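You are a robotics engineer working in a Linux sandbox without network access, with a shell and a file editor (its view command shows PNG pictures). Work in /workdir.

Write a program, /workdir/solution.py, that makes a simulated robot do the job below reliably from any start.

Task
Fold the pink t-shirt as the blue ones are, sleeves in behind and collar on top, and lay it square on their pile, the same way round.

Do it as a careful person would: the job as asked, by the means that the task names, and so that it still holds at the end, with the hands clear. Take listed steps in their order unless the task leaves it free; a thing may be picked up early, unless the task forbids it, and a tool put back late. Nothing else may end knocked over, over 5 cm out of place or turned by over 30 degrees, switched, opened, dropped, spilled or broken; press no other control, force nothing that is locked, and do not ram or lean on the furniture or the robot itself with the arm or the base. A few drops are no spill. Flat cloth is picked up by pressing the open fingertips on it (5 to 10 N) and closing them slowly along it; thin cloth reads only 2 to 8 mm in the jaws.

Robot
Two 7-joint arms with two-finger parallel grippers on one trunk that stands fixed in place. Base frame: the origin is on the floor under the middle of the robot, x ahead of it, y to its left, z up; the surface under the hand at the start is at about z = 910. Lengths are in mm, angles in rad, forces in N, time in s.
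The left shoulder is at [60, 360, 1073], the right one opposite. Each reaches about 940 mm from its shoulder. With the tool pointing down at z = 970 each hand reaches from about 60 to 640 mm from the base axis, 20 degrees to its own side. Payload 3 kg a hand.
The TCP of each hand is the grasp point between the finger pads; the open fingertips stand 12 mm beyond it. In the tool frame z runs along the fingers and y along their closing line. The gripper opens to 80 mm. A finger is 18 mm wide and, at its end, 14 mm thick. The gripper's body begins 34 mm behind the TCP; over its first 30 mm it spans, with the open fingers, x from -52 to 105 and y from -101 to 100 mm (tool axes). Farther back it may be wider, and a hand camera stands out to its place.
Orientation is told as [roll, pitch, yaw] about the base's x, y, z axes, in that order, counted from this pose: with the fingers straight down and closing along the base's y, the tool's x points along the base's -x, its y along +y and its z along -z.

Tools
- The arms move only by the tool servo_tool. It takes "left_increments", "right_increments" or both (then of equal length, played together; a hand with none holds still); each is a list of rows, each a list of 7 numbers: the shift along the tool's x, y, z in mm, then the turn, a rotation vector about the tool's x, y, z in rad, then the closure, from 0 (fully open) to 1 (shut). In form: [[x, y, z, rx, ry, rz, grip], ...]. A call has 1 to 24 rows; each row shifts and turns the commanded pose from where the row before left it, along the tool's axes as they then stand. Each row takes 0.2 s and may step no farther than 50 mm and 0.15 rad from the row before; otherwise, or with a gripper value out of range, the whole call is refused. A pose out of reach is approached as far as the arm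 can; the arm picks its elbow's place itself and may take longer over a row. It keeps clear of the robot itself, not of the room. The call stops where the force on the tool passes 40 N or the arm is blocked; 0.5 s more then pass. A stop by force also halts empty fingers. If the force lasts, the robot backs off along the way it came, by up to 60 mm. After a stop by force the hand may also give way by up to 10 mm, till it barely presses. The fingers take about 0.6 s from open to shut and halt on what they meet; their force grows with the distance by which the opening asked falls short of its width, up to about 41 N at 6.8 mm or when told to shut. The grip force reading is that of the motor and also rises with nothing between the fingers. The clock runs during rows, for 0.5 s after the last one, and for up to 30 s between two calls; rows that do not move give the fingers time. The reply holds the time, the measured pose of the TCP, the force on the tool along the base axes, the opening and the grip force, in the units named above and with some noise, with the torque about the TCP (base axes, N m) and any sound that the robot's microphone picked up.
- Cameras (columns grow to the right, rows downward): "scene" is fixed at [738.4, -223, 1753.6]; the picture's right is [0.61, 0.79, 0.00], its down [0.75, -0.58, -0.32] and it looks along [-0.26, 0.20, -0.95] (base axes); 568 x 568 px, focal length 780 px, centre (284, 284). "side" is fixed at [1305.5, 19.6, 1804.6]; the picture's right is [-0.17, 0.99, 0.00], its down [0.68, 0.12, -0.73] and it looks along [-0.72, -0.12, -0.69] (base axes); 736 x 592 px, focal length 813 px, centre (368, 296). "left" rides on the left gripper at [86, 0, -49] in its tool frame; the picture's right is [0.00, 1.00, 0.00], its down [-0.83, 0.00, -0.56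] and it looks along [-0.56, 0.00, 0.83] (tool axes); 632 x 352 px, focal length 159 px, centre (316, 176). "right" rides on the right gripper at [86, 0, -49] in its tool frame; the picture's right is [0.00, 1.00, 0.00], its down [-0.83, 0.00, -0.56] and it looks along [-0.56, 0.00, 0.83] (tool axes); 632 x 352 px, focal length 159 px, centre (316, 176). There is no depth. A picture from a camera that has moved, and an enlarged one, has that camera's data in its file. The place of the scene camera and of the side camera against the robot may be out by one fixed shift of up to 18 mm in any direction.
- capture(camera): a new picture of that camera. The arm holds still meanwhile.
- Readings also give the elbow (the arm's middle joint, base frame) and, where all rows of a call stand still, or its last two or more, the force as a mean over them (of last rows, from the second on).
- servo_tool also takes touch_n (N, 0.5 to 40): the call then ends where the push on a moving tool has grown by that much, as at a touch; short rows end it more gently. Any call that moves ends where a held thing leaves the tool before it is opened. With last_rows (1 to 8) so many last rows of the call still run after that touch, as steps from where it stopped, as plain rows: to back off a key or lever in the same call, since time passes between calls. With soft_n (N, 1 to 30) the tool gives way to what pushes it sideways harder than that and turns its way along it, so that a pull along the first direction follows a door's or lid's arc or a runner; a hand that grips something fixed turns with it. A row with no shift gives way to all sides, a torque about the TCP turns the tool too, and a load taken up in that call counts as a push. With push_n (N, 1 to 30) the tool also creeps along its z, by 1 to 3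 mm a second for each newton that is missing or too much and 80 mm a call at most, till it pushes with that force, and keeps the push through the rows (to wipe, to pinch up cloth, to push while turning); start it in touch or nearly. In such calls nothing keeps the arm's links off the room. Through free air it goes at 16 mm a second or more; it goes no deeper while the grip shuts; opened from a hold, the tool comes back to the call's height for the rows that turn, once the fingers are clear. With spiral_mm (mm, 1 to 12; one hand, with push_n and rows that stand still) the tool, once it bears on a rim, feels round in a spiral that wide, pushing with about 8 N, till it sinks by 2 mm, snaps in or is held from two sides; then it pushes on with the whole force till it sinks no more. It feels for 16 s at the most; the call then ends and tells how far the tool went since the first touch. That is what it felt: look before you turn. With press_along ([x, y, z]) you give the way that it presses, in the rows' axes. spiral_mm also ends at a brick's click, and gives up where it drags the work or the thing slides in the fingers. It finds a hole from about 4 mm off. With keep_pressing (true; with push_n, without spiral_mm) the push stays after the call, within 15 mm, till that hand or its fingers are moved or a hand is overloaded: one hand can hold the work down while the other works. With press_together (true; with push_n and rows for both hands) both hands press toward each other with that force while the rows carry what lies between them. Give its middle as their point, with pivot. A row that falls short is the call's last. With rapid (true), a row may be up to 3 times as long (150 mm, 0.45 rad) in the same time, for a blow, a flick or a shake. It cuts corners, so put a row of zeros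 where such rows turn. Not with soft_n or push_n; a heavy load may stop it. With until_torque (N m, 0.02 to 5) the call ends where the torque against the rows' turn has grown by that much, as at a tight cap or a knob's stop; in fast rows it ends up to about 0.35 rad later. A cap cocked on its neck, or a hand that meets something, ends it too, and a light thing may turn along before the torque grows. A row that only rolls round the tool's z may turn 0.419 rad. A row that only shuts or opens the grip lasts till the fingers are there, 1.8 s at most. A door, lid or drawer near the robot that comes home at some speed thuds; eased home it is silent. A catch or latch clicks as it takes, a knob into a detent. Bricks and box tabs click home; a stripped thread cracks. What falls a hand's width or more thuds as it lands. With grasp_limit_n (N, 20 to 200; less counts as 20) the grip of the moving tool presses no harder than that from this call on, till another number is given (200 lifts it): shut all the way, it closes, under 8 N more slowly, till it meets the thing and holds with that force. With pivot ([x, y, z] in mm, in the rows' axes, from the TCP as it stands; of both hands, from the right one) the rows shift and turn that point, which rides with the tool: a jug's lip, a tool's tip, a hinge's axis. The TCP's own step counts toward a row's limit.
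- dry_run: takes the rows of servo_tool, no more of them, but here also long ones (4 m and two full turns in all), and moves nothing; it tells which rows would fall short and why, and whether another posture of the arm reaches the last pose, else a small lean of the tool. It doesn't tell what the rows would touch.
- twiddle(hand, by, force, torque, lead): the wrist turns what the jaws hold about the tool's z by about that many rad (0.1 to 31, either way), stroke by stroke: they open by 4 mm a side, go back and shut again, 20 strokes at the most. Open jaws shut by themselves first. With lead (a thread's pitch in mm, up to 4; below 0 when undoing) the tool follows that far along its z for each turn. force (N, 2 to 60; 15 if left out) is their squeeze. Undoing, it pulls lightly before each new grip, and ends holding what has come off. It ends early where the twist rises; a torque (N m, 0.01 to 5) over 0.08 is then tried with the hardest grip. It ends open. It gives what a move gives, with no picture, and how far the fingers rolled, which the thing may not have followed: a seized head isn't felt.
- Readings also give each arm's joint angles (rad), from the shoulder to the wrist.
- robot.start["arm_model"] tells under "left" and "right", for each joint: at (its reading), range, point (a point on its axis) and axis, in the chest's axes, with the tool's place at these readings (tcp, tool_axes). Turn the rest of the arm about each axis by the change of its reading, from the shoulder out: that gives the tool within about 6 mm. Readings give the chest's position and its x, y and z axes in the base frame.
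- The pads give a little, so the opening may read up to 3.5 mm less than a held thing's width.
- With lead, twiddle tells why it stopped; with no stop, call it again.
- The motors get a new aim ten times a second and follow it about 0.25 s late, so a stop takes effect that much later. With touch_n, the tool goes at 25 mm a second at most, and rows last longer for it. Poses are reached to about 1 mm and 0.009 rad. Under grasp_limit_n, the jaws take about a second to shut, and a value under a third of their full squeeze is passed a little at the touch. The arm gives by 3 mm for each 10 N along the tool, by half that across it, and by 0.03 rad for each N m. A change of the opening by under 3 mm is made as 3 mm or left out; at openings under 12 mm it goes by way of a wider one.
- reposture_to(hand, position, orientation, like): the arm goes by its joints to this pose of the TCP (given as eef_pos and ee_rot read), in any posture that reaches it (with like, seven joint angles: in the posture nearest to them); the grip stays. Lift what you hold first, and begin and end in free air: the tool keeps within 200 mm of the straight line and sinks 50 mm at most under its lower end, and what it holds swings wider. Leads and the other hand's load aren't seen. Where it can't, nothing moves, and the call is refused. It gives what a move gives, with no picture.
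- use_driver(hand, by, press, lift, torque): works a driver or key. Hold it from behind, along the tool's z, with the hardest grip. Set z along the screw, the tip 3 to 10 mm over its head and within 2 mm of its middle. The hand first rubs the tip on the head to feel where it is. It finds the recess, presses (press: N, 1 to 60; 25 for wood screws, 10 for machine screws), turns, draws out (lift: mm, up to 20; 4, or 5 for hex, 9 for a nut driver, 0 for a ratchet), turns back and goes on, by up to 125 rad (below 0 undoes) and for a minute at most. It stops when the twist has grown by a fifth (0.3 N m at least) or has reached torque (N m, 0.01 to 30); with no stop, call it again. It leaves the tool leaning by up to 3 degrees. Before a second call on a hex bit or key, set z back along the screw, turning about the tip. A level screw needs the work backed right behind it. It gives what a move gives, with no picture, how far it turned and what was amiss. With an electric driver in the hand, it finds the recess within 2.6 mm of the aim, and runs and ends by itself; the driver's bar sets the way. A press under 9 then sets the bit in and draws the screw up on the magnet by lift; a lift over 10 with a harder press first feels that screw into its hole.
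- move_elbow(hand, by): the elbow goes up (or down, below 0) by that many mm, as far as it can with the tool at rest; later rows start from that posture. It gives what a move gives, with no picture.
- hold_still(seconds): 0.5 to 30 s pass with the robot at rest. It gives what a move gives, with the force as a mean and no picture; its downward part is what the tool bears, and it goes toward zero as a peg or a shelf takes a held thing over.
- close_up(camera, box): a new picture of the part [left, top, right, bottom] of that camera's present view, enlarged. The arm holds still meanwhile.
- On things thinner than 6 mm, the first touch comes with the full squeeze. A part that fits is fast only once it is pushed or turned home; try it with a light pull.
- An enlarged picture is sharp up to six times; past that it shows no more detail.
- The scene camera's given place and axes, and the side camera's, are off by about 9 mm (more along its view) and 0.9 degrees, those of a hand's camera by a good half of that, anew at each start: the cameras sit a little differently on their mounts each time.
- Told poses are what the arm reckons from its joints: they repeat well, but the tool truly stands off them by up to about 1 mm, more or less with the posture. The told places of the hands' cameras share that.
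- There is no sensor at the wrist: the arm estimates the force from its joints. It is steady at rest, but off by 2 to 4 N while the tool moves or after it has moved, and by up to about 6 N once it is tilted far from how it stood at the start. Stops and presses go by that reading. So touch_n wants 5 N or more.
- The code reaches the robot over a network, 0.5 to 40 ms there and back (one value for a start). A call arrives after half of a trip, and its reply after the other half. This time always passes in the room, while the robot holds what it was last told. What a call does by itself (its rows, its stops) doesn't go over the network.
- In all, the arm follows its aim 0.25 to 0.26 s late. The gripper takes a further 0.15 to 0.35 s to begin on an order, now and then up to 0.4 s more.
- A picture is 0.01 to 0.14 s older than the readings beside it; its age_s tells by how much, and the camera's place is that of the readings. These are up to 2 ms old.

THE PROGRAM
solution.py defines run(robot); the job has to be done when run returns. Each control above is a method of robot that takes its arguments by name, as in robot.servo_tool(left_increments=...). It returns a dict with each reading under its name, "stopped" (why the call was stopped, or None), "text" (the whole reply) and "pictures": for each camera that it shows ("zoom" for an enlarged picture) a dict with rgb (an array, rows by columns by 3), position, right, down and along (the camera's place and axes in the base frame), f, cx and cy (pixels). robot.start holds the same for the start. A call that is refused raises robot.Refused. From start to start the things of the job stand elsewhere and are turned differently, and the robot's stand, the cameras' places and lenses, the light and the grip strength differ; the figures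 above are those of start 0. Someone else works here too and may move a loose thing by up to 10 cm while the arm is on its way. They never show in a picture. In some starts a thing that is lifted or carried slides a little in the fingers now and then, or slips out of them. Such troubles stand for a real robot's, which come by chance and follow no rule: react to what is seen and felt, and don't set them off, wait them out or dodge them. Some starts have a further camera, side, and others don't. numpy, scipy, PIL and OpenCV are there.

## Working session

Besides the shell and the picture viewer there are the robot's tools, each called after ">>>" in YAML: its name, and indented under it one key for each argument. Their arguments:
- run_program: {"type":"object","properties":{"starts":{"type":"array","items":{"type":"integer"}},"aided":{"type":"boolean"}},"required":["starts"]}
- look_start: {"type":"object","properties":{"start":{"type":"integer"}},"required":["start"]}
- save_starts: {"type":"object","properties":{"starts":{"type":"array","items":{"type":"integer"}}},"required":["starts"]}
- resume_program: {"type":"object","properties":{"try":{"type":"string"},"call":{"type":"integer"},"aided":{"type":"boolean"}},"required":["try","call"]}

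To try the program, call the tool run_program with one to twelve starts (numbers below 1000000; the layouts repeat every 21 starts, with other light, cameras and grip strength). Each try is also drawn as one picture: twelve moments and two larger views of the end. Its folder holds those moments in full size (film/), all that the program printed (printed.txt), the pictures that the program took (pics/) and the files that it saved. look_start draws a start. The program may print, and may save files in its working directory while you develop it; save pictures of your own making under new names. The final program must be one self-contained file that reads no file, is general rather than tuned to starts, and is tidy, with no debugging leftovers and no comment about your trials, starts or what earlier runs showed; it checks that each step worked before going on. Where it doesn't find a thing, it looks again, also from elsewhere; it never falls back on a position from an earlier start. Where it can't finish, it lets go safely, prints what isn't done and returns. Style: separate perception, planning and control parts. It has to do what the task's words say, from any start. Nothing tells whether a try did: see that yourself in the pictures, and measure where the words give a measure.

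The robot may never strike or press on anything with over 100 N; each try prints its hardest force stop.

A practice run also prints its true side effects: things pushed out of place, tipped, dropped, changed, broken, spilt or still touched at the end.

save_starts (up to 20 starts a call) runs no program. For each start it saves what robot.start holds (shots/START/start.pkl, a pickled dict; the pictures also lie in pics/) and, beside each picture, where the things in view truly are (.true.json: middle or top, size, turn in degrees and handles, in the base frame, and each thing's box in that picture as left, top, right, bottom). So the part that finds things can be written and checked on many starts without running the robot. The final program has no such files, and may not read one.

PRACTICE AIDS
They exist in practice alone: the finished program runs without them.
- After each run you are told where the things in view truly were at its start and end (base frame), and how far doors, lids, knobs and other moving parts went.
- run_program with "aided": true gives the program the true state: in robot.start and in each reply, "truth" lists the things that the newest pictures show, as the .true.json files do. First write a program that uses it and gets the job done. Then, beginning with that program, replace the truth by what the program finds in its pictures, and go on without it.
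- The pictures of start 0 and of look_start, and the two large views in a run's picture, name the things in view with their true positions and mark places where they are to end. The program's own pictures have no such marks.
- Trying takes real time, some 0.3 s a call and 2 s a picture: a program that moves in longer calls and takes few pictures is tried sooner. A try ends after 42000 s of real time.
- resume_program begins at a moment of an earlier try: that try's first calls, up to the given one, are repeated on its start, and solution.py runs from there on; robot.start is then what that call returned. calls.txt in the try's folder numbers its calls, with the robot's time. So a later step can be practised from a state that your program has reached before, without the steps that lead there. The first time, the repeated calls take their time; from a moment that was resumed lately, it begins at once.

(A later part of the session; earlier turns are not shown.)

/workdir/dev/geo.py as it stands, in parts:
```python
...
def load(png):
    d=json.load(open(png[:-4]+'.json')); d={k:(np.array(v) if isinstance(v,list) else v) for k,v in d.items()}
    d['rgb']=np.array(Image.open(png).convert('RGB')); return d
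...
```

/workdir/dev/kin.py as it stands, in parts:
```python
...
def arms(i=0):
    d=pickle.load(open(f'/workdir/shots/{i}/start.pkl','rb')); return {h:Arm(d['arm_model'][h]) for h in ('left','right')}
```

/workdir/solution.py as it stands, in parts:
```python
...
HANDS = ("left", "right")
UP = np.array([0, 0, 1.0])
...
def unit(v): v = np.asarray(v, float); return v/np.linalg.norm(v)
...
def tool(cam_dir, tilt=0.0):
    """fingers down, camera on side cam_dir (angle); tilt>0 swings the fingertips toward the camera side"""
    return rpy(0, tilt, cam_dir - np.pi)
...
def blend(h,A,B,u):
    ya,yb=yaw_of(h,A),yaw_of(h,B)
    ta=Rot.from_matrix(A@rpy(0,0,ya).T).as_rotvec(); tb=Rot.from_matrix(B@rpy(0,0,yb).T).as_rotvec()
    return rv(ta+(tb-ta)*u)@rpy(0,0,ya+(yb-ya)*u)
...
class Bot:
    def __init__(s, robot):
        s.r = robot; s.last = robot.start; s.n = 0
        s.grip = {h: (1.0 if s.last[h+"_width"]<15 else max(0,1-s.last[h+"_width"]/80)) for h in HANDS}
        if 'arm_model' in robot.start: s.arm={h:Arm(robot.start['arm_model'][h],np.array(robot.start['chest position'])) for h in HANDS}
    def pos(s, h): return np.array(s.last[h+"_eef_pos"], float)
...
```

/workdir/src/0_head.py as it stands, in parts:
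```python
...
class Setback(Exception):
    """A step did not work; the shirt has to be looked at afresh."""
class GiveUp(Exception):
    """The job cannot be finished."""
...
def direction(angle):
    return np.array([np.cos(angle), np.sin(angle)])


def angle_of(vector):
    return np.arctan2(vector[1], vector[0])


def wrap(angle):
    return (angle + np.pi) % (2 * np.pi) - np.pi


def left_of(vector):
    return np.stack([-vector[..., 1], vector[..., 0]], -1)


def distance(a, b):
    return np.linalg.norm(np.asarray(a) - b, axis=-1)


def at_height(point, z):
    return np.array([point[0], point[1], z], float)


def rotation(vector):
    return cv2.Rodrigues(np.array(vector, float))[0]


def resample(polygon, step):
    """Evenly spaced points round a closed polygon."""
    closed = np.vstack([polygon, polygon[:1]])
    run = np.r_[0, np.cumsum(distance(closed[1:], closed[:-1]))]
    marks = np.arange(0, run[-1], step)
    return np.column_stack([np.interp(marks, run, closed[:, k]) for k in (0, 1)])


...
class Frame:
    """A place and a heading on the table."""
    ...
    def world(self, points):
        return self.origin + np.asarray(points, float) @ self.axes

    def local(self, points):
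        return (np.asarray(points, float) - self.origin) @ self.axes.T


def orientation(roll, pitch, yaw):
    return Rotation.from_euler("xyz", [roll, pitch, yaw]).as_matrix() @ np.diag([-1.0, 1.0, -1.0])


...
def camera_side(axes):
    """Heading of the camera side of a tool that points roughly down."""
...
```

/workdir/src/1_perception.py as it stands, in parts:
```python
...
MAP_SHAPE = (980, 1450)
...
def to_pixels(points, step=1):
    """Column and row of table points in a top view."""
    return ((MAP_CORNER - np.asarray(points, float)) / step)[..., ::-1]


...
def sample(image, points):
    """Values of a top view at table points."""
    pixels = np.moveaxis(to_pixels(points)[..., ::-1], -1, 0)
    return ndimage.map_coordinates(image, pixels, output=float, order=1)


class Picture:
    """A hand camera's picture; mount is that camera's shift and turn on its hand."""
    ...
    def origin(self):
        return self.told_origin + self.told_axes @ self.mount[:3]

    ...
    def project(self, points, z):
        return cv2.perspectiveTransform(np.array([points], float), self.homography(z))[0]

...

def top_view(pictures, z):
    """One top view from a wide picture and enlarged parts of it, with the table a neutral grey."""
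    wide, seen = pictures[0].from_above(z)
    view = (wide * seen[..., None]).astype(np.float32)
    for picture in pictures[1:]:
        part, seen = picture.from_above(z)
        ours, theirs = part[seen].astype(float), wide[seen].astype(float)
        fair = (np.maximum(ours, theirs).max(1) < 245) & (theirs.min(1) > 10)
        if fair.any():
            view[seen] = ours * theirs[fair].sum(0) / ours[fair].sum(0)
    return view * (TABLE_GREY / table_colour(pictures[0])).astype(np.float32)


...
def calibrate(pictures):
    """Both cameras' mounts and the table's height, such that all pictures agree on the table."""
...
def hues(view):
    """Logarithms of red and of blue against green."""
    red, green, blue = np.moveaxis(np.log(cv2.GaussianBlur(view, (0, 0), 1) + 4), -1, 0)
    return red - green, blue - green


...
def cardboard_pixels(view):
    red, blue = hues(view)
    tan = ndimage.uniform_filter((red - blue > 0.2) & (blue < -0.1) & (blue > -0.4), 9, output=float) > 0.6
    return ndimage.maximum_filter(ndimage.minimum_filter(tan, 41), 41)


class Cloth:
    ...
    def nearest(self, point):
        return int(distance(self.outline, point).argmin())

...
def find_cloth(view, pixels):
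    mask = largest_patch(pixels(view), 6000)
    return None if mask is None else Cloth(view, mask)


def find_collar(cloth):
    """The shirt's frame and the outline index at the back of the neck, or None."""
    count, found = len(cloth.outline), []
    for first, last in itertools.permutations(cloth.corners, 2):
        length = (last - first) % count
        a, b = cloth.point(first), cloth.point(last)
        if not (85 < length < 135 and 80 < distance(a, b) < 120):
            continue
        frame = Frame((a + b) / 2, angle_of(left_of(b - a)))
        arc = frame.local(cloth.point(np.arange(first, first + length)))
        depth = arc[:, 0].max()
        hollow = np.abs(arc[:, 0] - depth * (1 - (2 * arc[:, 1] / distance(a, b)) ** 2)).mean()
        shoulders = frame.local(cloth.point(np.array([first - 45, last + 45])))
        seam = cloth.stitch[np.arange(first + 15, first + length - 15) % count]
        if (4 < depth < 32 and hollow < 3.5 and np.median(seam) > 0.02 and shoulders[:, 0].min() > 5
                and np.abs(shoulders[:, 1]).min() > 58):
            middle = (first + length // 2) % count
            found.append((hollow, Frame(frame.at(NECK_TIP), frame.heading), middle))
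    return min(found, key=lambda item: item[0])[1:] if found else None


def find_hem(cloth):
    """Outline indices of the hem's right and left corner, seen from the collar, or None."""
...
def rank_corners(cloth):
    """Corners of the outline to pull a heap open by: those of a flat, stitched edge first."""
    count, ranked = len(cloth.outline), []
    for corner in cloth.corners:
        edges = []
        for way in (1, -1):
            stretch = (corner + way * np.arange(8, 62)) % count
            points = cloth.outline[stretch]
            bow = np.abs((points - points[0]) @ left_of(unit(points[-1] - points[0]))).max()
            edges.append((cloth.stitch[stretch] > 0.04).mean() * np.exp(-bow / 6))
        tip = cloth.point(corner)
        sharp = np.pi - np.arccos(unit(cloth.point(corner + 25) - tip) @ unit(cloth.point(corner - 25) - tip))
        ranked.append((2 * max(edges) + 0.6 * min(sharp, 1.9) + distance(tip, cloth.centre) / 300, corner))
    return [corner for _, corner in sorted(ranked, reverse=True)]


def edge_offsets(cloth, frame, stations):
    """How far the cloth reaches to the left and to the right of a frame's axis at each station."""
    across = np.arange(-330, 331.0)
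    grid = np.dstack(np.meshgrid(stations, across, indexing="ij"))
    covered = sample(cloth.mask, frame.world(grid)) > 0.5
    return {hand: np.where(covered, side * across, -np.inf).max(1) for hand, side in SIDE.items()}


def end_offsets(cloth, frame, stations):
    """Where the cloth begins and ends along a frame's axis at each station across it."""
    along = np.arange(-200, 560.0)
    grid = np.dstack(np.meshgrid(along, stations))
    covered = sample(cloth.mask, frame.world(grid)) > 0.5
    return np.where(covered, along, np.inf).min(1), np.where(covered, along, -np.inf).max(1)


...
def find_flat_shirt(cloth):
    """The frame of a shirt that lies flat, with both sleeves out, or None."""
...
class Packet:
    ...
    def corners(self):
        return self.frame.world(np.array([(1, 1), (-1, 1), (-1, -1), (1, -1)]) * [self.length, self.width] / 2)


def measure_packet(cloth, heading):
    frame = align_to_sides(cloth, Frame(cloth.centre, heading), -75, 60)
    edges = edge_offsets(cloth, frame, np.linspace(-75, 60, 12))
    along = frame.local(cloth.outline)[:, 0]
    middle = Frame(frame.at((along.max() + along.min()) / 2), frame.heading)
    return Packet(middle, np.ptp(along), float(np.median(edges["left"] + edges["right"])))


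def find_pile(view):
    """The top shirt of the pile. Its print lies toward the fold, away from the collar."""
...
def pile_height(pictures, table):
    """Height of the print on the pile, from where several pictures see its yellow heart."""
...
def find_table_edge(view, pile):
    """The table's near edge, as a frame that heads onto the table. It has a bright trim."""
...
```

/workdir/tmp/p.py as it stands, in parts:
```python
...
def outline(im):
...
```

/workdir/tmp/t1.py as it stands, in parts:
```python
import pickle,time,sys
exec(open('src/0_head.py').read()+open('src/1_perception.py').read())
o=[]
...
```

View /workdir/tmp/a.png

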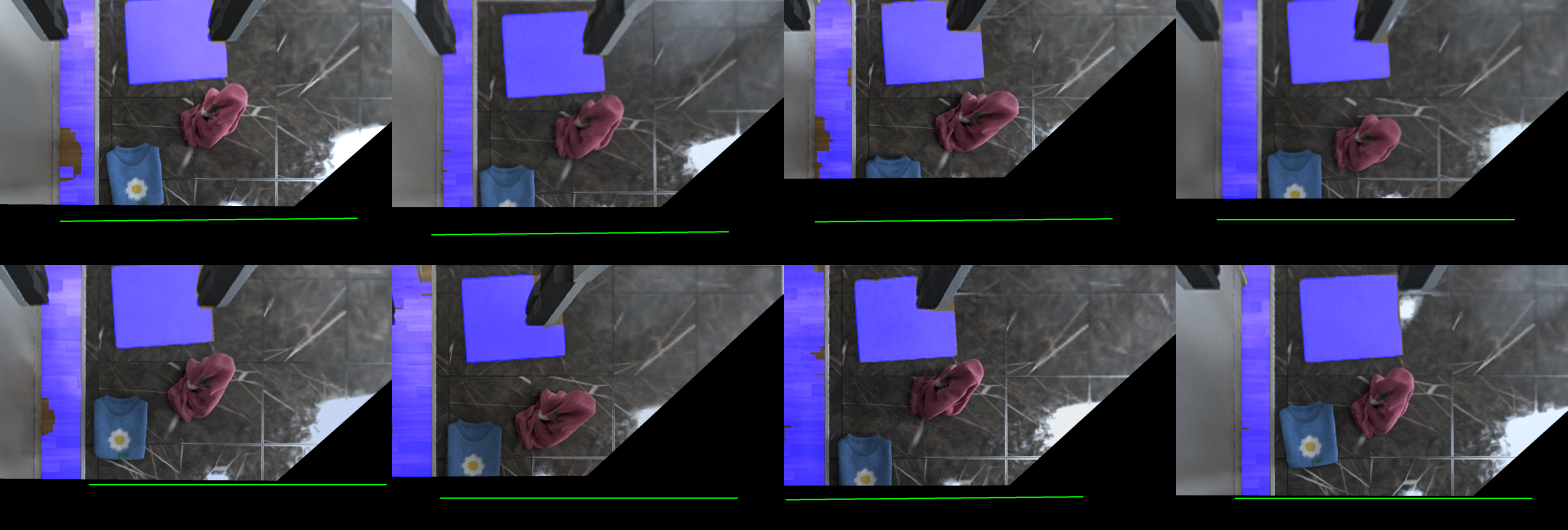

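```bash
cd /workdir; python3 - <<'E'
import pickle,numpy as np
for s in (0,3,8,11,17):
    S=pickle.load(open(f'shots/{s}/start.pkl','rb')); print(S['chest position'],np.round(S['arm_model']['left']['point'][0]),np.round(S['arm_model']['left']['point'][1]),S['left_eef_pos'],S['right_eef_pos'])
s=open('src/1_perception.py').read()
s=s.replace("""        edges = []
        for way in (1, -1):""","""        straight, stitched = [], []
        for way in (1, -1):""").replace("""            edges.append((cloth.stitch[stretch] > 0.04).mean() * np.exp(-bow / 6))
""","""            straight.append(np.exp(-bow / 6))
            stitched.append((cloth.stitch[stretch] > 0.04).mean() * straight[-1])
""").replace("""        ranked.append((2 * max(edges) + 0.6 * min(sharp, 1.9) + distance(tip, cloth.centre) / 300, corner))""","""        score = 2 * max(stitched) + min(straight) + 0.6 * min(sharp, 1.9) + distance(tip, cloth.centre) / 300
        ranked.append((score, corner))""")
open('src/1_perception.py','w').write(s)
E
cat > src/2_planning.py <<'E'
# ---------------------------------------------------------------- planning

SHOULDERS = {hand: np.array([60.0, 360.0 * side, 1073.0]) for hand, side in SIDE.items()}
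UPPER_ARM, FOREARM, WRIST_OFFSET, WRIST_TO_TCP = 326.6, 392.8, 88.0, 207.0
CAMERA_ON_TOOL = np.array([86.0, 0.0, -49.0])
FINGERTIP = 12.0
HOVER = 80.0
TILTS = sorted(np.arange(-0.33, 0.61, 0.03), key=abs)


@dataclass
class Pose:
    """A goal for a hand; what is left out stays as it is."""
    position: np.ndarray = None
    axes: np.ndarray = None
    grip: float = None


def posture(hand, position, axes):
    """How far the wrist is from the shoulder at this pose, and how far the last joint is turned."""
    fingers = axes[:, 2]
    flange = position - WRIST_TO_TCP * fingers - SHOULDERS[hand]
    forearm = flange
    for _ in range(4):
        offset = unit(forearm - (forearm @ fingers) * fingers)
        wrist = flange - WRIST_OFFSET * offset
        span = np.linalg.norm(wrist)
        bend = np.arccos(np.clip((FOREARM ** 2 + span ** 2 - UPPER_ARM ** 2) / (2 * FOREARM * span), -1, 1))
        slope = np.arcsin(wrist[2] / span) - bend + 0.212
        forearm = at_height(unit(wrist[:2]) * np.cos(slope), np.sin(slope))
    return span, SIDE[hand] * np.arctan2(np.cross(offset, axes[:, 0]) @ fingers, -offset @ axes[:, 0])


def in_reach(hand, position, axes):
    span, roll = posture(hand, position, axes)
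    return 260 < span < 698 and abs(wrap(roll + 0.8)) < 2.7


def can_pinch(hand, point, axes, surface):
    position = at_height(point, surface + FINGERTIP)
    return in_reach(hand, position, axes) and in_reach(hand, position - HOVER * axes[:, 2], axes)


def reaching_out(hand, position, axes):
    """The pose with the fingers swung away from the shoulder as far as the reach demands."""
    hinge = np.cross(unit(at_height(position - SHOULDERS[hand], 0)), UP)
    for swing in np.arange(0, 1.2, 0.03):
        swung = rotation(hinge * swing) @ axes
        if posture(hand, position, swung)[0] < 685:
            break
    return Pose(position, swung)


def plan_pinch(hand, point, closing, surface, camera=None, lean=0.0):
    """A pose to pinch at a point, closing about along a heading, or None if out of reach."""
    options = []
    for turn, flip in itertools.product((0, 0.25, -0.25, 0.5, -0.5), (1, -1)):
        side = closing + turn + flip * np.pi / 2
        if camera is None or np.cos(side - camera) > -0.2:
            options += [(abs(tilt - lean) + 0.5 * abs(turn) - 0.1 * np.cos(side), side, tilt) for tilt in TILTS]
    for _, side, tilt in sorted(options):
        if can_pinch(hand, point, tool(side, tilt), surface):
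            return Pose(at_height(point, surface + FINGERTIP), tool(side, tilt))
    return None


def plan_close_pinches(points, closing, surface):
    """Poses for two hands side by side, cameras outward and wrists leaning apart, or None."""
    line = points["left"] - points["right"]
    options = []
    for turn in (0, 0.15, -0.15, 0.3, -0.3, 0.45, -0.45, 0.6, -0.6):
        sides = {hand: closing + turn + side * np.pi / 2 for hand, side in SIDE.items()}
        gap = line @ direction(sides["left"])
        tilts = [[tilt for tilt in TILTS if can_pinch(hand, points[hand], tool(sides[hand], tilt), surface)]
                 for hand in HANDS]
        options += [(left ** 2 + right ** 2 + 0.3 * turn ** 2, tool(sides["left"], left), tool(sides["right"], right))
                    for left, right in itertools.product(*tilts) if gap > 112 and gap - 280 * (left + right) > 178]
    if not options:
        return None
    best = min(options, key=lambda option: option[0])
    return {hand: Pose(at_height(points[hand], surface + FINGERTIP), axes) for hand, axes in zip(HANDS, best[1:])}


def plan_lookout(hand, point, height):
    """A pose that puts the hand's camera as nearly above a point as the arm allows."""
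    axes = tool(0, 0.55)
    camera = at_height(point, height)
    camera[0] = max(camera[0], 500)
    while posture(hand, camera - axes @ CAMERA_ON_TOOL, axes)[0] > 685:
        camera[:2] += 10 * unit(SHOULDERS[hand][:2] - camera[:2])
    return Pose(camera - axes @ CAMERA_ON_TOOL, axes, 0.0)


def parking(hand):
    return Pose(np.array([430.0, 430.0 * SIDE[hand] - 90, 1250.0]), tool(SIDE[hand] * np.pi / 2))


def plan_arc(start, end, rise):
    """Points of half an ellipse from one place over to another."""
    turns = np.linspace(0, np.pi, 11)[1:]
    return [start + (end - start) * (1 - np.cos(turn)) / 2 + UP * rise * np.sin(turn) for turn in turns]


class Room:
    """The free part of the table."""

    def __init__(self, edge, pile, cardboard):
        self.edge = edge
        taken = cv2.fillConvexPoly(np.zeros(MAP_SHAPE, np.uint8), to_pixels(pile.corners()).astype(np.int32), 1)
        from_pile = cv2.distanceTransform(1 - taken, cv2.DIST_L2, 5)
        from_cardboard = cv2.distanceTransform((~cardboard).astype(np.uint8), cv2.DIST_L2, 5)
        self.space = np.minimum(from_pile - 35, from_cardboard)
        self.left_limit = pile.corners()[:, 1].max()

    def clearance(self, points):
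        points = np.asarray(points, float).reshape(-1, 2)
        on_table = np.minimum(self.edge.local(points)[:, 0], self.left_limit - points[:, 1])
        return np.minimum(on_table, sample(self.space, points))

    def work_place(self):
        """Where the shirt is best laid out: clear of everything and within both hands' reach."""
        rim = resample(SHIRT, 25)
        needs = [("left", (410, 70), 790), ("right", (410, -70), 790), ("left", (20, 70), 770),
                 ("left", (400, 140), 830), ("right", (400, -140), 830)]
        places = []
        for heading, ahead, y in itertools.product(np.arange(0.2, 0.71, 0.05), range(40, 200, 10), range(-450, 60, 10)):
            frame = Frame(self.edge.at(ahead, y - self.edge.origin[1]), heading)
            cramped = max(0.0, 20 - self.clearance(frame.world(rim)).min())
            far = [distance(frame.world(place), SHOULDERS[hand][:2]) - reach for hand, place, reach in needs]
            places.append((4 * cramped + max(max(far), -40) + 60 * abs(heading - 0.4) + 0.05 * abs(y + 150), frame))
        return min(places, key=lambda place: place[0])[1]


def plan_pull(cloth, corner, room, surface):
    """Hand, pinch and goal for dragging a corner out of a heap onto free table, or None."""
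    tip = cloth.point(corner)
    outward = cloth.outward(corner, 20)
    spot = tip - 22 * outward
    away = angle_of(tip - cloth.centre)
    goals = [(abs(room.edge.local(goal)[0] - 190) + 2 * (355 - length), goal)
             for length in (355, 300, 245) for turn in np.arange(-0.9, 0.91, 0.1)
             for goal in [cloth.centre + length * direction(away + turn)]
             if distance(goal, tip) > 90 and room.clearance(np.linspace(spot, goal, 12)[3:]).min() > 25]
    for hand in sorted(HANDS, key=lambda hand: distance(spot, SHOULDERS[hand][:2])):
        pinch = plan_pinch(hand, spot, angle_of(outward), surface)
        for _, goal in sorted(goals, key=lambda item: item[0]) if pinch else []:
            turn = np.clip(wrap(angle_of(goal - spot) - angle_of(outward)), -0.9, 0.9)
            axes = tool(camera_side(pinch.axes) + turn)
            if can_pinch(hand, goal, axes, surface):
                return hand, pinch, Pose(at_height(goal, surface), axes)
    return None


def plan_fetch(cloth, index, hand, surface):
    """Hand, pinch and goal for dragging a part of the outline to where the given hand gets at it."""
    wanted = cloth.point(index)
    toward = unit(np.array([380.0, 300.0 * SIDE[hand]]) - wanted)
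    length = np.clip(1.15 * (distance(wanted, SHOULDERS[hand][:2]) - 750), 60, 260)
    leading = max((1, -1), key=lambda way: cloth.point(index + 50 * way) @ toward)
    for offset, helper in itertools.product(range(50, 500, 30), (OTHER[hand], hand)):
        outward = cloth.outward(index + leading * offset)
        spot = cloth.point(index + leading * offset) - 12 * outward
        pinch = plan_pinch(helper, spot, angle_of(outward), surface)
        if pinch:
            return helper, pinch, reaching_out(helper, at_height(spot + length * toward, surface), pinch.axes)
    return None


class Carry:
    """Poses for two hands that hold an edge of the cloth stretched across a frame."""

    def __init__(self, pinches, frame, width=None):
        line = (pinches["left"].position - pinches["right"].position)[:2]
        self.frame, self.width = frame, width or np.linalg.norm(line)
        turn = frame.heading - (angle_of(line) - np.pi / 2)
        tilt = -0.12 if self.width < 200 else 0.0
        self.axes = {hand: tool(camera_side(pose.axes) + turn, tilt) for hand, pose in pinches.items()}

    def through(self, *stations):
        """Goals for both hands, from pairs of the distance along the frame and the height."""
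        return {hand: [reaching_out(hand, at_height(self.frame.at(along, side * self.width / 2), z), self.axes[hand])
                       for along, z in stations] for hand, side in SIDE.items()}


E
cat > src/3_control.py <<'E'
# ----------------------------------------------------------------- control

class Arms:
    """Moves, pinches and pictures."""

    def __init__(self, robot):
        self.robot = robot
        self.state = robot.start
        self.grip = {hand: 0.0 for hand in HANDS}
        self.mounts = {hand: np.zeros(6) for hand in HANDS}

    def pose(self, hand):
        position = np.array(self.state[hand + "_eef_pos"], float)
        return Pose(position, orientation(*self.state[hand + "_ee_rot"]), self.grip[hand])

    def holds(self, hand):
        return self.grip[hand] > 0.9 and self.state[hand + "_width"] > 0.8

    def picture(self, hand, box=None):
        if box is None:
            data = self.robot.capture(camera=hand)["pictures"][hand]
        else:
            data = self.robot.close_up(camera=hand, box=[int(edge) for edge in box])["pictures"]["zoom"]
        return Picture(hand, data, self.mounts[hand])

    def follow(self, tracks, **options):
        """Run through one pose a row for each hand."""
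        for first in range(0, max(map(len, tracks.values())), 24):
            rows = {}
            for hand, track in tracks.items():
                part = track[first:first + 24]
                rows[hand + "_increments"] = [
                    [*map(float, before.axes.T @ (after.position - before.position)),
                     *map(float, Rotation.from_matrix(before.axes.T @ after.axes).as_rotvec()), float(after.grip)]
                    for before, after in zip([self.pose(hand)] + part, part)]
                self.grip[hand] = part[-1].grip
            self.state = self.robot.servo_tool(**rows, **options)
            if self.state["stopped"]:
                raise Setback(f"a move was stopped: {self.state['stopped']}")

    def move(self, goals, step=45.0, **options):
        """Move the hands together, in straight lines through their goals, by at most step a row."""
        turn_step = 0.13
        if step > 45:
            turn_step, options = min(0.4, step / 300), dict(options, rapid=True)
        routes = {hand: route if isinstance(route, list) else [route] for hand, route in goals.items()}
        tracks = {hand: [self.pose(hand)] for hand in routes}
        for stage in zip(*routes.values()):
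            legs, count = {}, 1
            for hand, goal in zip(routes, stage):
                start = tracks[hand][-1]
                end = Pose(**{name: getattr(start, name) if value is None else value for name, value in vars(goal).items()})
                turns = [blend(hand, start.axes, end.axes, share) for share in np.linspace(0, 1, 5)]
                turn = 4 * max(Rotation.from_matrix(a.T @ b).magnitude() for a, b in zip(turns, turns[1:]))
                count = max(count, int(np.ceil(max(distance(start.position, end.position) / step, turn / turn_step))))
                legs[hand] = start, end
            for hand, (start, end) in legs.items():
                tracks[hand] += [Pose(start.position + (end.position - start.position) * share,
                                      blend(hand, start.axes, end.axes, share),
                                      start.grip + (end.grip - start.grip) * share)
                                 for share in np.arange(1, count + 1) / count]
        self.follow({hand: track[1:] for hand, track in tracks.items()}, **options)

    def carry(self, goals, step=45.0):
        """Move with cloth in the fingers, and check that it is still there."""
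        self.move(goals, step)
        if not all(self.holds(hand) for hand in goals):
            raise Setback("the cloth slipped out of the fingers")

    def hover(self, pinches, opening):
        """Bring the open hands over their pinches from above; an idle hand gets out of the way."""
        grip = 1 - opening / 80
        above = {hand: Pose(pose.position - HOVER * pose.axes[:, 2], pose.axes, grip) for hand, pose in pinches.items()}
        routes = {hand: [parking(hand)] * 2 for hand in HANDS}
        for hand, pose in above.items():
            aside = [0, 50 * SIDE[hand] * (len(pinches) - 1), 70]
            routes[hand] = [reaching_out(hand, pose.position + aside, pose.axes), pose]
        self.move(routes, step=90)

    def pinch(self, pinches):
        """From the hover, press the open fingertips on the cloth and close them along it."""
        self.move({hand: Pose(pose.position + 8 * UP, pose.axes) for hand, pose in pinches.items()})
        self.follow({hand: [self.pose(hand)] * 3 for hand in pinches}, push_n=7)
        tracks = {}
        for hand in pinches:
            now = self.pose(hand)
            grips = [*np.linspace(now.grip, 1, 7)[1:], 1, 1]
            # A hair of motion keeps each row to its usual length.
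            tracks[hand] = [Pose(now.position + [0.05 * (k % 2), 0, 0], now.axes, grip) for k, grip in enumerate(grips, 1)]
        self.follow(tracks, push_n=7)
        if not all(self.holds(hand) for hand in pinches):
            raise Setback("the fingers closed on nothing")

    def release(self, hands):
        self.move({hand: Pose(grip=0.55) for hand in hands})
        self.move({hand: Pose(self.pose(hand).position - 90 * self.pose(hand).axes[:, 2]) for hand in hands})


E
cat > src/4_job.py <<'E'
# --------------------------------------------------------------------- job

TUNE = dict(shoulder=140, lay=0, rise=0.9, station=130, width=186, hem_at=24, rise2=0.8, land=0)


class Job:
    def __init__(self, robot):
        self.arms = Arms(robot)
        self.table = NOMINAL_TABLE
        self.pile = self.pile_top = self.room = self.place = None
        self.shirt_at = np.array([600.0, -100.0])
        self.last_holds = None

    # Looking

    def survey_room(self):
        """Calibrate the hand cameras on the table's pattern, and find the pile and the free room."""
        pictures = [Picture(hand, self.arms.robot.start["pictures"][hand], np.zeros(6)) for hand in HANDS]
        for x, y, z, side, tilt in ((520, 275, 1180, np.pi / 2, 0.2), (470, 240, 1150, 0.3, 0.1), (480, 210, 1300, 0, 0.5)):
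            self.arms.move({hand: Pose(np.array([x, y * SIDE[hand] - 60.0, z]), tool(side * SIDE[hand], tilt))
                            for hand in HANDS}, step=90)
            pictures += [self.arms.picture(hand) for hand in HANDS]
        self.arms.mounts, self.table = calibrate(pictures)
        self.pile_top = pile_height(pictures, self.table) or self.table + 35
        self.look_at_pile()
        cardboard = np.any([cardboard_pixels(top_view([picture], self.table)) for picture in pictures[:2] + pictures[-2:]], 0)
        self.room = Room(find_table_edge(top_view(pictures[-1:], self.table), self.pile), self.pile, cardboard)
        self.place = self.room.work_place()

    def look(self, hand, point, pixels, z):
        """A sharp top view of the cloth of one colour, taken from above it, or None if none is seen."""
        for _ in range(2):
            self.arms.move({hand: plan_lookout(hand, point, self.table + 470), OTHER[hand]: parking(OTHER[hand])}, step=90)
            wide = self.arms.picture(hand)
            cloth = find_cloth(top_view([wide], z), pixels)
            if cloth is None:
                return None
            point = cloth.centre
            if distance(plan_lookout(hand, point, self.table + 470).position, self.arms.pose(hand).position) < 70:
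                break
        size, tile = np.array(wide.rgb.shape[1::-1]), np.array([158, 88])
        seen = wide.project(cloth.outline, z)
        low, high = np.clip(seen.min(0) - 8, 0, size - tile), np.clip(seen.max(0) + 8 - tile, 0, size - tile)
        counts = np.ceil(np.maximum(high - low, 0) / (tile - 6)).astype(int) + 1
        starts = [np.linspace(low[k], high[k], counts[k]).astype(int) for k in (0, 1)]
        tiles = [self.arms.picture(hand, (*corner, *(corner + tile))) for corner in itertools.product(*starts)]
        return top_view([wide] + tiles, z)

    def look_at_pile(self):
        expected = [self.pile.frame.origin] if self.pile else []
        for point in expected + [(500, 200), (600, 0), (600, 400)]:
            view = self.look("left", point, blue_pixels, self.pile_top - 5)
            pile = None if view is None else find_pile(view)
            if pile and 150 < pile.width < 230 and 190 < pile.length < 270:
                self.pile = pile
                return
        raise GiveUp("the pile of blue t-shirts was not found")

    def look_at_shirt(self, z=None):
        for point in (self.shirt_at, (600, -100), (600, -450), (550, 250)):
            hand = "left" if point[1] > 60 else "right"
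            view = self.look(hand, point, pink_pixels, z or self.table + 5)
            cloth = None if view is None else find_cloth(view, pink_pixels)
            if cloth:
                self.shirt_at = cloth.centre
                return cloth
        raise GiveUp("the pink t-shirt was not found")

    # Spreading

    def take(self, pinches, opening=48):
        self.arms.hover(pinches, opening)
        self.arms.pinch(pinches)

    def drag(self, hand, pinch, goal):
        self.take({hand: pinch}, 52)
        start, way = pinch.position[:2], unit((goal.position - pinch.position)[:2])
        self.arms.carry({hand: [Pose(at_height(start + 20 * way, self.table + 40)),
                                Pose(at_height(goal.position, self.table + 40), goal.axes),
                                Pose(at_height(goal.position, self.table + 20))]})
        self.arms.release([hand])
        self.shirt_at = self.shirt_at + (goal.position - pinch.position)[:2] / 2

    def open_heap(self, cloth):
        for corner in rank_corners(cloth):
            pull = plan_pull(cloth, corner, self.room, self.table)
            if pull:
                return self.drag(*pull)
        raise GiveUp("no corner of the pink t-shirt is in reach")

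    def take_edge(self, cloth, holds, closings, insets):
        """Pinch the outline at two indices, one with each hand; if one is too far, fetch it and return None."""
        order = sorted((0, 1), key=lambda k: -cloth.point(holds[k])[1])
        line = angle_of(cloth.point(holds[order[0]]) - cloth.point(holds[order[1]]))
        pinches = {}
        for hand, k in zip(HANDS, order):
            spot = cloth.point(holds[k]) + insets[k]
            outside = line if hand == "left" else line + np.pi
            pinches[hand] = plan_pinch(hand, spot, closings[k], self.table, camera=outside, lean=-0.08)
            if pinches[hand] is None:
                fetch = plan_fetch(cloth, holds[k], hand, self.table)
                if fetch is None:
                    raise GiveUp("the pink t-shirt is out of reach")
                return self.drag(*fetch)
        self.take(pinches)
        return pinches

    def lift(self, carry, toward, along, z):
        first = {hand: Pose(self.arms.pose(hand).position + at_height(30 * toward, 80)) for hand in HANDS}
        self.arms.carry({hand: [first[hand], *route] for hand, route in carry.through((along, z)).items()})

    def lay_from_shoulders(self, cloth, holds, heading):
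        inward = direction(heading)
        pinches = self.take_edge(cloth, holds, [heading] * 2, [12 * inward] * 2)
        if pinches is None:
            return
        carry, z = Carry(pinches, self.place), self.table
        if TUNE["lay"] == 0:
            self.lift(carry, inward, 110, z + 470)
            self.arms.carry(carry.through((370, z + 400), (330, z + 240), (230, z + 110)), step=110)
        elif TUNE["lay"] == 1:
            self.lift(carry, inward, 420, z + 450)
            self.arms.carry(carry.through((330, z + 390), (150, z + 150)))
        else:
            self.lift(carry, inward, 110, z + 490)
            self.arms.carry(carry.through((370, z + 490), (372, z + 450), (340, z + 340), (270, z + 220), (190, z + 120)), step=140)
        self.arms.carry(carry.through((60, z + 50), (-10, z + 22)))
        self.last_holds = [self.arms.pose(hand).position[:2] for hand in HANDS]
        self.arms.release(HANDS)
        self.shirt_at = self.place.at(170)

    def lay_from_hem(self, cloth, hem):
        across = unit(cloth.point(hem[1]) - cloth.point(hem[0]))
        inward = left_of(across)
        insets = [14 * inward + 14 * across, 14 * inward - 14 * across]
        pinches = self.take_edge(cloth, hem, [angle_of(inset) for inset in insets], insets)
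        if pinches is None:
            return
        carry, z = Carry(pinches, self.place), self.table
        self.lift(carry, inward, 270, z + 490)
        self.arms.carry(carry.through((20, z + 490), (40, z + 360), (110, z + 240), (190, z + 140)), step=140)
        self.arms.carry(carry.through((340, z + 55), (398, z + 22)))
        self.arms.release(HANDS)
        self.shirt_at = self.place.at(200)

    def spread(self):
        """Work on the shirt until it lies flat on its face."""
        for _ in range(8):
            cloth = self.look_at_shirt()
            flat, hem, collar = find_flat_shirt(cloth), find_hem(cloth), find_collar(cloth)
            holds, self.last_holds = self.last_holds, None
            if flat:
                return cloth, flat
            if hem:
                self.lay_from_hem(cloth, hem)
            elif collar:
                self.lay_from_shoulders(cloth, [collar[1] - TUNE["shoulder"], collar[1] + TUNE["shoulder"]], collar[0].heading)
            elif holds:
                TUNE["lay"] = (TUNE["lay"] + 1) % 3
                self.lay_from_shoulders(cloth, [cloth.nearest(hold - 20 * self.place.axes[0]) for hold in holds], self.place.heading)
            else:
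                self.open_heap(cloth)
        raise GiveUp("the pink t-shirt could not be spread out")

    # Folding

    def fold_side(self, cloth, frame, side):
        reach = edge_offsets(cloth, frame, [TUNE["station"]])[side][0]
        index = cloth.nearest(frame.at(TUNE["station"], SIDE[side] * reach))
        outward = cloth.outward(index, 20)
        spot = cloth.point(index) - 12 * outward
        along, across = frame.local(spot - 18 * outward)
        flap = abs(across) - TUNE["width"] / 2
        goal = frame.at(along, across - 2 * SIDE[side] * flap)
        for hand in (side, OTHER[side]):
            pinch = plan_pinch(hand, spot, angle_of(outward), self.table)
            if pinch and can_pinch(hand, goal, pinch.axes, self.table):
                break
        self.take({hand: pinch})
        arc = plan_arc(pinch.position, at_height(goal, self.table + 30), TUNE["rise"] * flap)
        self.arms.carry({hand: [Pose(point) for point in arc]}, step=30)
        self.arms.release([hand])

    def fold_in_half(self, cloth, frame):
        edges = edge_offsets(cloth, frame, [350, 370, 390])
        middle = np.mean(edges["left"] - edges["right"]) / 2
        stations = [middle + 68, middle - 68]
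        ends = end_offsets(cloth, frame, stations)[1]
        spots = {hand: frame.at(end - 14, across) for hand, end, across in zip(HANDS, ends, stations)}
        pinches = plan_close_pinches(spots, frame.heading, self.table)
        if pinches is None:
            raise GiveUp("hem out of reach")
        self.take(pinches, 52)
        goals = Carry(pinches, frame).through((TUNE["hem_at"] + 32, self.table + 36))
        routes = {}
        for hand, pinch in pinches.items():
            arc = plan_arc(pinch.position, goals[hand][0].position, TUNE["rise2"] * 170)
            routes[hand] = [reaching_out(hand, point, blend(hand, pinch.axes, goals[hand][0].axes, k / len(arc))) for k, point in enumerate(arc, 1)]
        self.arms.carry(routes, step=35)
        self.arms.release(HANDS)

    def put_on_pile(self, cloth, frame):
        packet = measure_packet(cloth, frame.heading + np.pi)
        frame = Frame(packet.frame.at(packet.length / 2 - NECK_TIP), packet.frame.heading + np.pi)
        spots = {hand: frame.at(24, 70 * side) for hand, side in SIDE.items()}
        pinches = plan_close_pinches(spots, frame.heading, self.table)
        if pinches is None:
            raise GiveUp("collar out of reach")
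        self.take(pinches, 70)
        hang = packet.length - NECK_TIP - 45
        self.arms.carry(Carry(pinches, frame).through((50, self.table + 100), (hang, self.table + hang + 20), (hang, self.pile_top + hang + 70)), step=35)
        target = self.pile.frame
        carry, z = Carry(pinches, target), self.pile_top
        end = packet.length / 2 - NECK_TIP - 45
        self.arms.carry(carry.through((end - hang - 15, z + hang + 60)), step=25)
        self.arms.robot.hold_still(seconds=1.0)
        turns = np.linspace(0, np.pi / 2, 7)
        self.arms.carry(carry.through(*[(end - hang - 15 + (hang + 15) * np.sin(t), z + 32 + (hang - 15) * np.cos(t)) for t in turns]), step=25)
        self.arms.release(HANDS)
        self.shirt_at = target.origin

    def run(self):
        self.survey_room()
        cloth, frame = self.spread()
        for side in HANDS:
            self.fold_side(cloth, frame, side)
            cloth = self.look_at_shirt()
        self.fold_in_half(cloth, frame)
        self.shirt_at = frame.at(110)
        cloth = self.look_at_shirt(self.table + 12)
        self.put_on_pile(cloth, frame)
        self.look_at_shirt(self.pile_top + 12)


def run(robot):
    try:
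        Job(robot).run()
    except (GiveUp, Setback) as reason:
        print("Not done:", reason)
E
cat > dev/hook.py <<'E'


# ---- development hook (not part of the final program)
import pickle as _pk, time as _tm, sys as _sy, traceback as _tb
_LOG = open('log.txt', 'w'); _T0 = _tm.time(); _S = dict(n=0, k=0, truth=None)
def log(*a): print(*a, file=_LOG, flush=True)
class _Spy:
    def __init__(s, r): s._r = r; s.start = r.start; s.Refused = r.Refused; _S['truth'] = r.start.get('truth')
    def __getattr__(s, name):
        f = getattr(s._r, name)
        def call(**kw):
            rep = f(**kw); _S['n'] += 1
            if rep.get('truth'): _S['truth'] = rep['truth']
            if name not in ('capture', 'close_up'):
                fr = _sy._getframe(1); names = []
                while fr: names.append(fr.f_code.co_name); fr = fr.f_back
                tag = '/'.join([x for x in names if x not in ('follow', 'move', 'run', '_run', 'wrapped', '<module>', 'main')][:2][::-1])
                extra = [l for l in rep['text'].split('\n') if not l.startswith(('t:', 'left_', 'right_', 'chest', 'left joints', 'right joints'))]
                log(f"{_S['n']}[{tag}] t={rep['t']:.1f} w={_tm.time()-_T0:.0f} {rep['stopped'] or ''}", *[f"|{h[0]} {np.int_(np.round(rep[h+'_eef_pos'])).tolist()} F{np.int_(np.round(rep[h+'_wrist_force'])).tolist()} {rep[h+'_width']}" for h in HANDS], extra or '')
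            return rep
        return call
def _wrap(cls, name, after):
    f = getattr(cls, name)
    def wrapped(self, *a, **k):
        r = f(self, *a, **k); after(self, r, a); return r
    setattr(cls, name, wrapped)
def _seen(job, cloth, a):
    _S['k'] += 1; k = _S['k']
    cv2.imwrite(f'top_{k:02d}.png', np.clip(cloth.view[..., ::-1], 0, 255).astype('u1'))
    _pk.dump(dict(truth=_S['truth'], pile=(job.pile.frame.origin, job.pile.frame.heading, job.pile.length, job.pile.width), place=(job.place.origin, job.place.heading), call=_S['n'], table=job.table, top=job.pile_top, mounts=job.arms.mounts), open(f'top_{k:02d}.pkl', 'wb'))
    t = [t for t in _S['truth'] or [] if 'pink' in t['name']]
    log(f'LOOK {k} call {_S["n"]} area {cloth.area:.0f} collar {bool(find_collar(cloth))} hem {bool(find_hem(cloth))} flat {bool(find_flat_shirt(cloth))}', *[(x['lies_open'], x['top_z']) for x in t])
_wrap(Job, 'look_at_shirt', _seen)
_wrap(Job, 'survey_room', lambda j, r, a: log('ROOM', j.table, j.pile_top, j.pile, 'edge', j.room.edge, 'place', j.place))
_real_run = run
def run(robot):
    if 'variant' in globals(): variant(robot)
    try: _real_run(_Spy(robot))
    except Exception: log(_tb.format_exc()); raise
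E
cat > dev/var.py <<'E'
def variant(robot):
    x = int([t for t in robot.start['truth'] if 'pink' in t['name']][0]['centre'][0])
    k = [701, 603, 658, 691, 570, 677, 613, 681, 566, 571, 667, 717].index(x)
    TUNE.update(lay=k % 3, rise=(0.6, 0.9)[k % 2], station=(120, 150)[k // 6], shoulder=(130, 145)[k // 3 % 2], rise2=(0.6, 0.9)[k // 2 % 2])
    log('TUNE', TUNE)
E
cat > build.sh <<'E'
#!/bin/sh
# build.sh final | dev | var
cd /workdir; cat src/[0-9]_*.py > solution.py
[ "$1" != final ] && cat dev/hook.py >> solution.py
[ "$1" = var ] && cat dev/var.py >> solution.py
python3 -m py_compile solution.py
E
chmod +x build.sh; ./build.sh var
cat > tmp/t4.py <<'E'
import pickle,time
exec(''.join(open(f'src/{n}.py').read() for n in('0_head','1_perception','2_planning')))
for s in (0,2,3,6,8,10,11,13,15,18):
    V,T,tr=pickle.load(open(f'runs/012_start{s}/views.pkl','rb')); M,z=pickle.load(open(f'runs/012_start{s}/cal.pkl','rb'))
    P=[Picture(h,p,M[h]) for h,_,_,p in V]; pk=[t for t in tr if 'pink' in t['name']][0]
    pile=find_pile(top_view([P[-2]],940)); card=np.any([cardboard_pixels(top_view([p],z)) for p in P[:2]+P[-2:]],0); t0=time.process_time()
    room=Room(find_table_edge(top_view(P[-1:],z),pile),pile,card); W=room.work_place(); t1=time.process_time()
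    c=find_cloth(top_view([P[-1]]+[Picture('right',p,M['right']) for p in T['right']],z+4),pink_pixels); r=rank_corners(c); pl=plan_pull(c,r[0],room,z)
    a=plan_close_pinches({h:W.at(411,68*k) for h,k in SIDE.items()},W.heading,z); b=plan_close_pinches({h:W.at(24,70*k) for h,k in SIDE.items()},W.heading,z)
    f=lambda a:a and [round(np.arccos(-p.axes[2,2]),2) for p in a.values()]
    print(s,W.origin.round(),round(W.heading,2),'clr %.0f'%room.clearance(W.world(resample(SHIRT,25))).min(),f(a),f(b),'S1',round(distance(c.point(r[0]),pk['own_corners'][2][:2])),pl and (pl[0],(pl[2].position[:2]-pk['centre'][:2]).round()),'%.1f %.1f'%(t1-t0,time.process_time()-t1))
E
python3 tmp/t4.py
```

```text
[0.0, -0.0, 1073.1] [ 60. 360.   0.] [ 60. 360.   0.] [570.7, 82.0, 1270.3] [574.5, -307.6, 1269.2]
[0.0, -0.2, 1073.2] [ 60. 360.   0.] [ 60. 360.   0.] [653.8, 245.2, 1207.2] [598.0, -205.7, 1239.9]
[-0.1, -0.1, 1073.1] [ 60. 360.   0.] [ 60. 360.   0.] [540.0, 149.8, 1280.7] [439.6, -265.7, 1227.7]
[0.1, -0.3, 1073.0] [ 60. 360.   0.] [ 60. 360.   0.] [526.1, 353.4, 1281.2] [597.2, -187.0, 1264.5]
[-0.1, 0.1, 1072.8] [ 60. 360.   0.] [ 60. 360.   0.] [452.7, 261.4, 1179.5] [570.3, -169.0, 1228.2]
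0 [ 398. -349.] 0.5 clr 21 [np.float64(0.15), np.float64(0.0)] [np.float64(0.06), np.float64(0.09)] S1 73 ('right', array([  42., -352.])) 0.9 0.5
2 [ 348. -249.] 0.4 clr 26 [np.float64(0.06), np.float64(0.09)] [np.float64(0.06), np.float64(0.09)] S1 74 ('right', array([ -15., -350.])) 0.8 0.5
3 [ 386. -219.] 0.4 clr 20 [np.float64(0.06), np.float64(0.09)] [np.float64(0.06), np.float64(0.09)] S1 73 ('right', array([  51., -343.])) 0.9 0.5
6 [ 394. -290.] 0.5 clr 20 [np.float64(0.06), np.float64(0.09)] [np.float64(0.06), np.float64(0.09)] S1 197 ('left', array([ 65., 297.])) 0.9 0.5
8 [ 395. -330.] 0.5 clr 20 [np.float64(0.09), np.float64(0.06)] [np.float64(0.06), np.float64(0.09)] S1 72 ('right', array([ 126., -272.])) 0.9 0.5
10 [ 347. -170.] 0.4 clr 29 [np.float64(0.06), np.float64(0.09)] [np.float64(0.06), np.float64(0.09)] S1 74 ('right', array([  58., -338.])) 0.9 0.5
11 [ 338. -149.] 0.4 clr 20 [np.float64(0.06), np.float64(0.09)] [np.float64(0.06), np.float64(0.09)] S1 8 ('right', array([-190., -284.])) 0.9 0.5
13 [ 346. -380.] 0.5 clr 20 [np.float64(0.06), np.float64(0.09)] [np.float64(0.06), np.float64(0.09)] S1 72 ('right', array([ 123., -333.])) 0.9 0.5
15 [ 346. -219.] 0.4 clr 28 [np.float64(0.06), np.float64(0.09)] [np.float64(0.06), np.float64(0.09)] S1 72 ('right', array([  74., -344.])) 0.9 0.5
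18 [ 431. -230.] 0.4 clr 19 None [np.float64(0.06), np.float64(0.09)] S1 11 ('right', array([-135., -318.])) 0.9 0.4
```

```bash
cd /workdir; cat > tmp/t5.py <<'E'
import pickle,time
exec(''.join(open(f'src/{n}.py').read() for n in('0_head','1_perception','2_planning')))
o=[]
for s in (0,2,3,6,8,10,11,13,15,18):
    V,T,tr=pickle.load(open(f'runs/012_start{s}/views.pkl','rb')); M,z=pickle.load(open(f'runs/012_start{s}/cal.pkl','rb'))
    P=[Picture(h,p,M[h]) for h,_,_,p in V]; pk=[t for t in tr if 'pink' in t['name']][0]
    c=find_cloth(top_view([P[-1]]+[Picture('right',p,M['right']) for p in T['right']],z+4),pink_pixels)
    im=np.clip(c.view[...,::-1],0,255).astype('u1').copy(); n=len(c.outline)
    for p,v in zip(c.outline[::2],c.stitch[::2]):
        if v>0.04: cv2.circle(im,tuple(to_pixels(p).astype(int)),1,(0,255,0),-1)
    for k in c.corners:
        tip=c.point(k); sharp=np.pi-np.arccos(unit(c.point(k+25)-tip)@unit(c.point(k-25)-tip))
        cv2.putText(im,'%.0f/%.0f'%(np.degrees(sharp),np.degrees(c.turn[k])),tuple(to_pixels(tip).astype(int)),0,.35,(0,255,255))
    o.append(cv2.getRectSubPix(im,(330,300),tuple(to_pixels(c.centre))))
cv2.imwrite('tmp/a.png',np.vstack([np.hstack(o[:5]),np.hstack(o[5:])]))
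E
python3 tmp/t5.py
```

```text
(no output)
```

View /workdir/tmp/a.png

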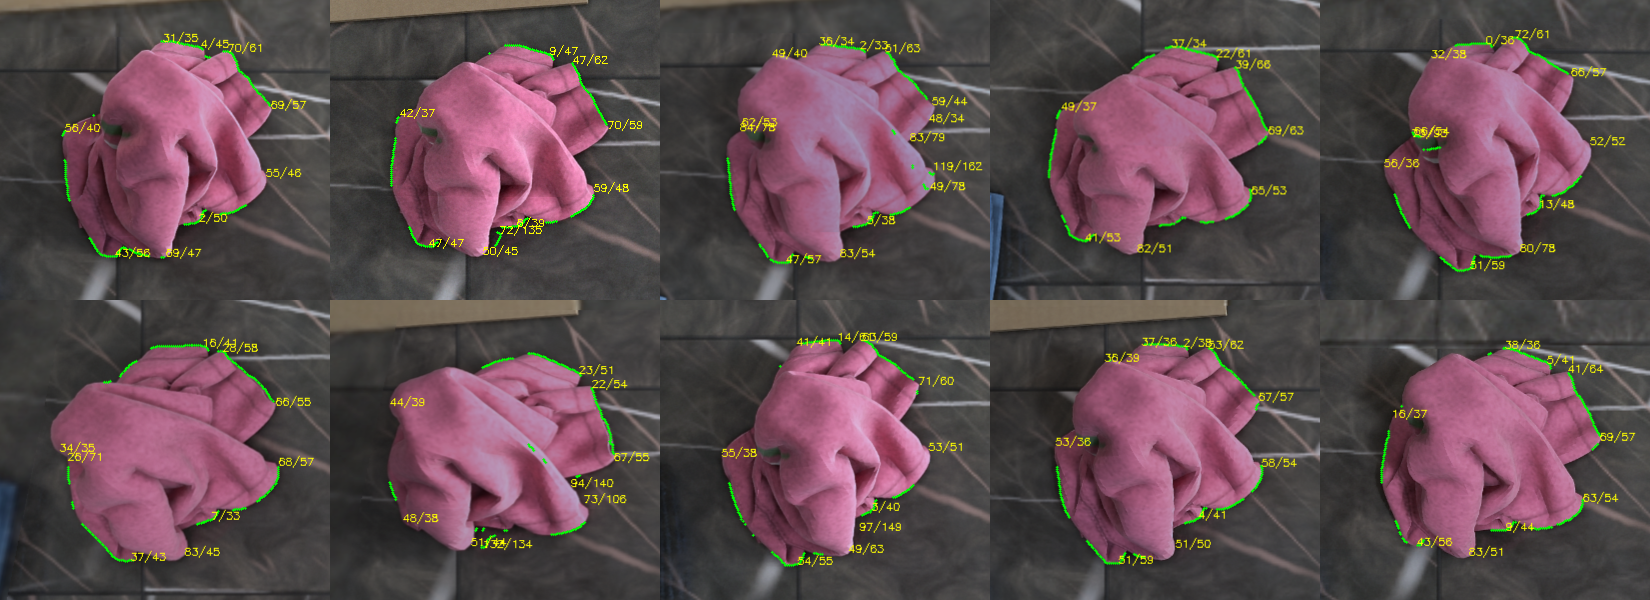

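```bash
cd /workdir; cat > tmp/t6.py <<'E'
import pickle,time
exec(''.join(open(f'src/{n}.py').read() for n in('0_head','1_perception','2_planning')))
o=[];o2=[]
for s in (3,11,2):
    V,T,tr=pickle.load(open(f'runs/012_start{s}/views.pkl','rb')); M,z=pickle.load(open(f'runs/012_start{s}/cal.pkl','rb'))
    P=[Picture(h,p,M[h]) for h,_,_,p in V]; pk=[t for t in tr if 'pink' in t['name']][0]
    v=top_view([P[-1]]+[Picture('right',p,M['right']) for p in T['right']],z+4); r,b=hues(v); c=tuple(to_pixels(pk['centre'][:2])+[80,0])
    f=lambda a:cv2.getRectSubPix(cv2.applyColorMap(np.clip(a*255/0.8,0,255).astype('u1'),cv2.COLORMAP_JET),(400,330),c)
    o.append(np.hstack([cv2.getRectSubPix(np.clip(v[...,::-1],0,255).astype('u1'),(400,330),c),f(r),f(r+.8*b),f(b+.2)]))
    print([int((p['rgb'][...,0]>250).mean()*100) for p in T['right']])
cv2.imwrite('tmp/a.png',np.vstack(o))
E
python3 tmp/t6.py
```

```text
[19, 0, 3, 0, 5, 33]
[12, 0, 0, 0, 3, 6]
[0, 0, 0, 0, 1, 3]
```

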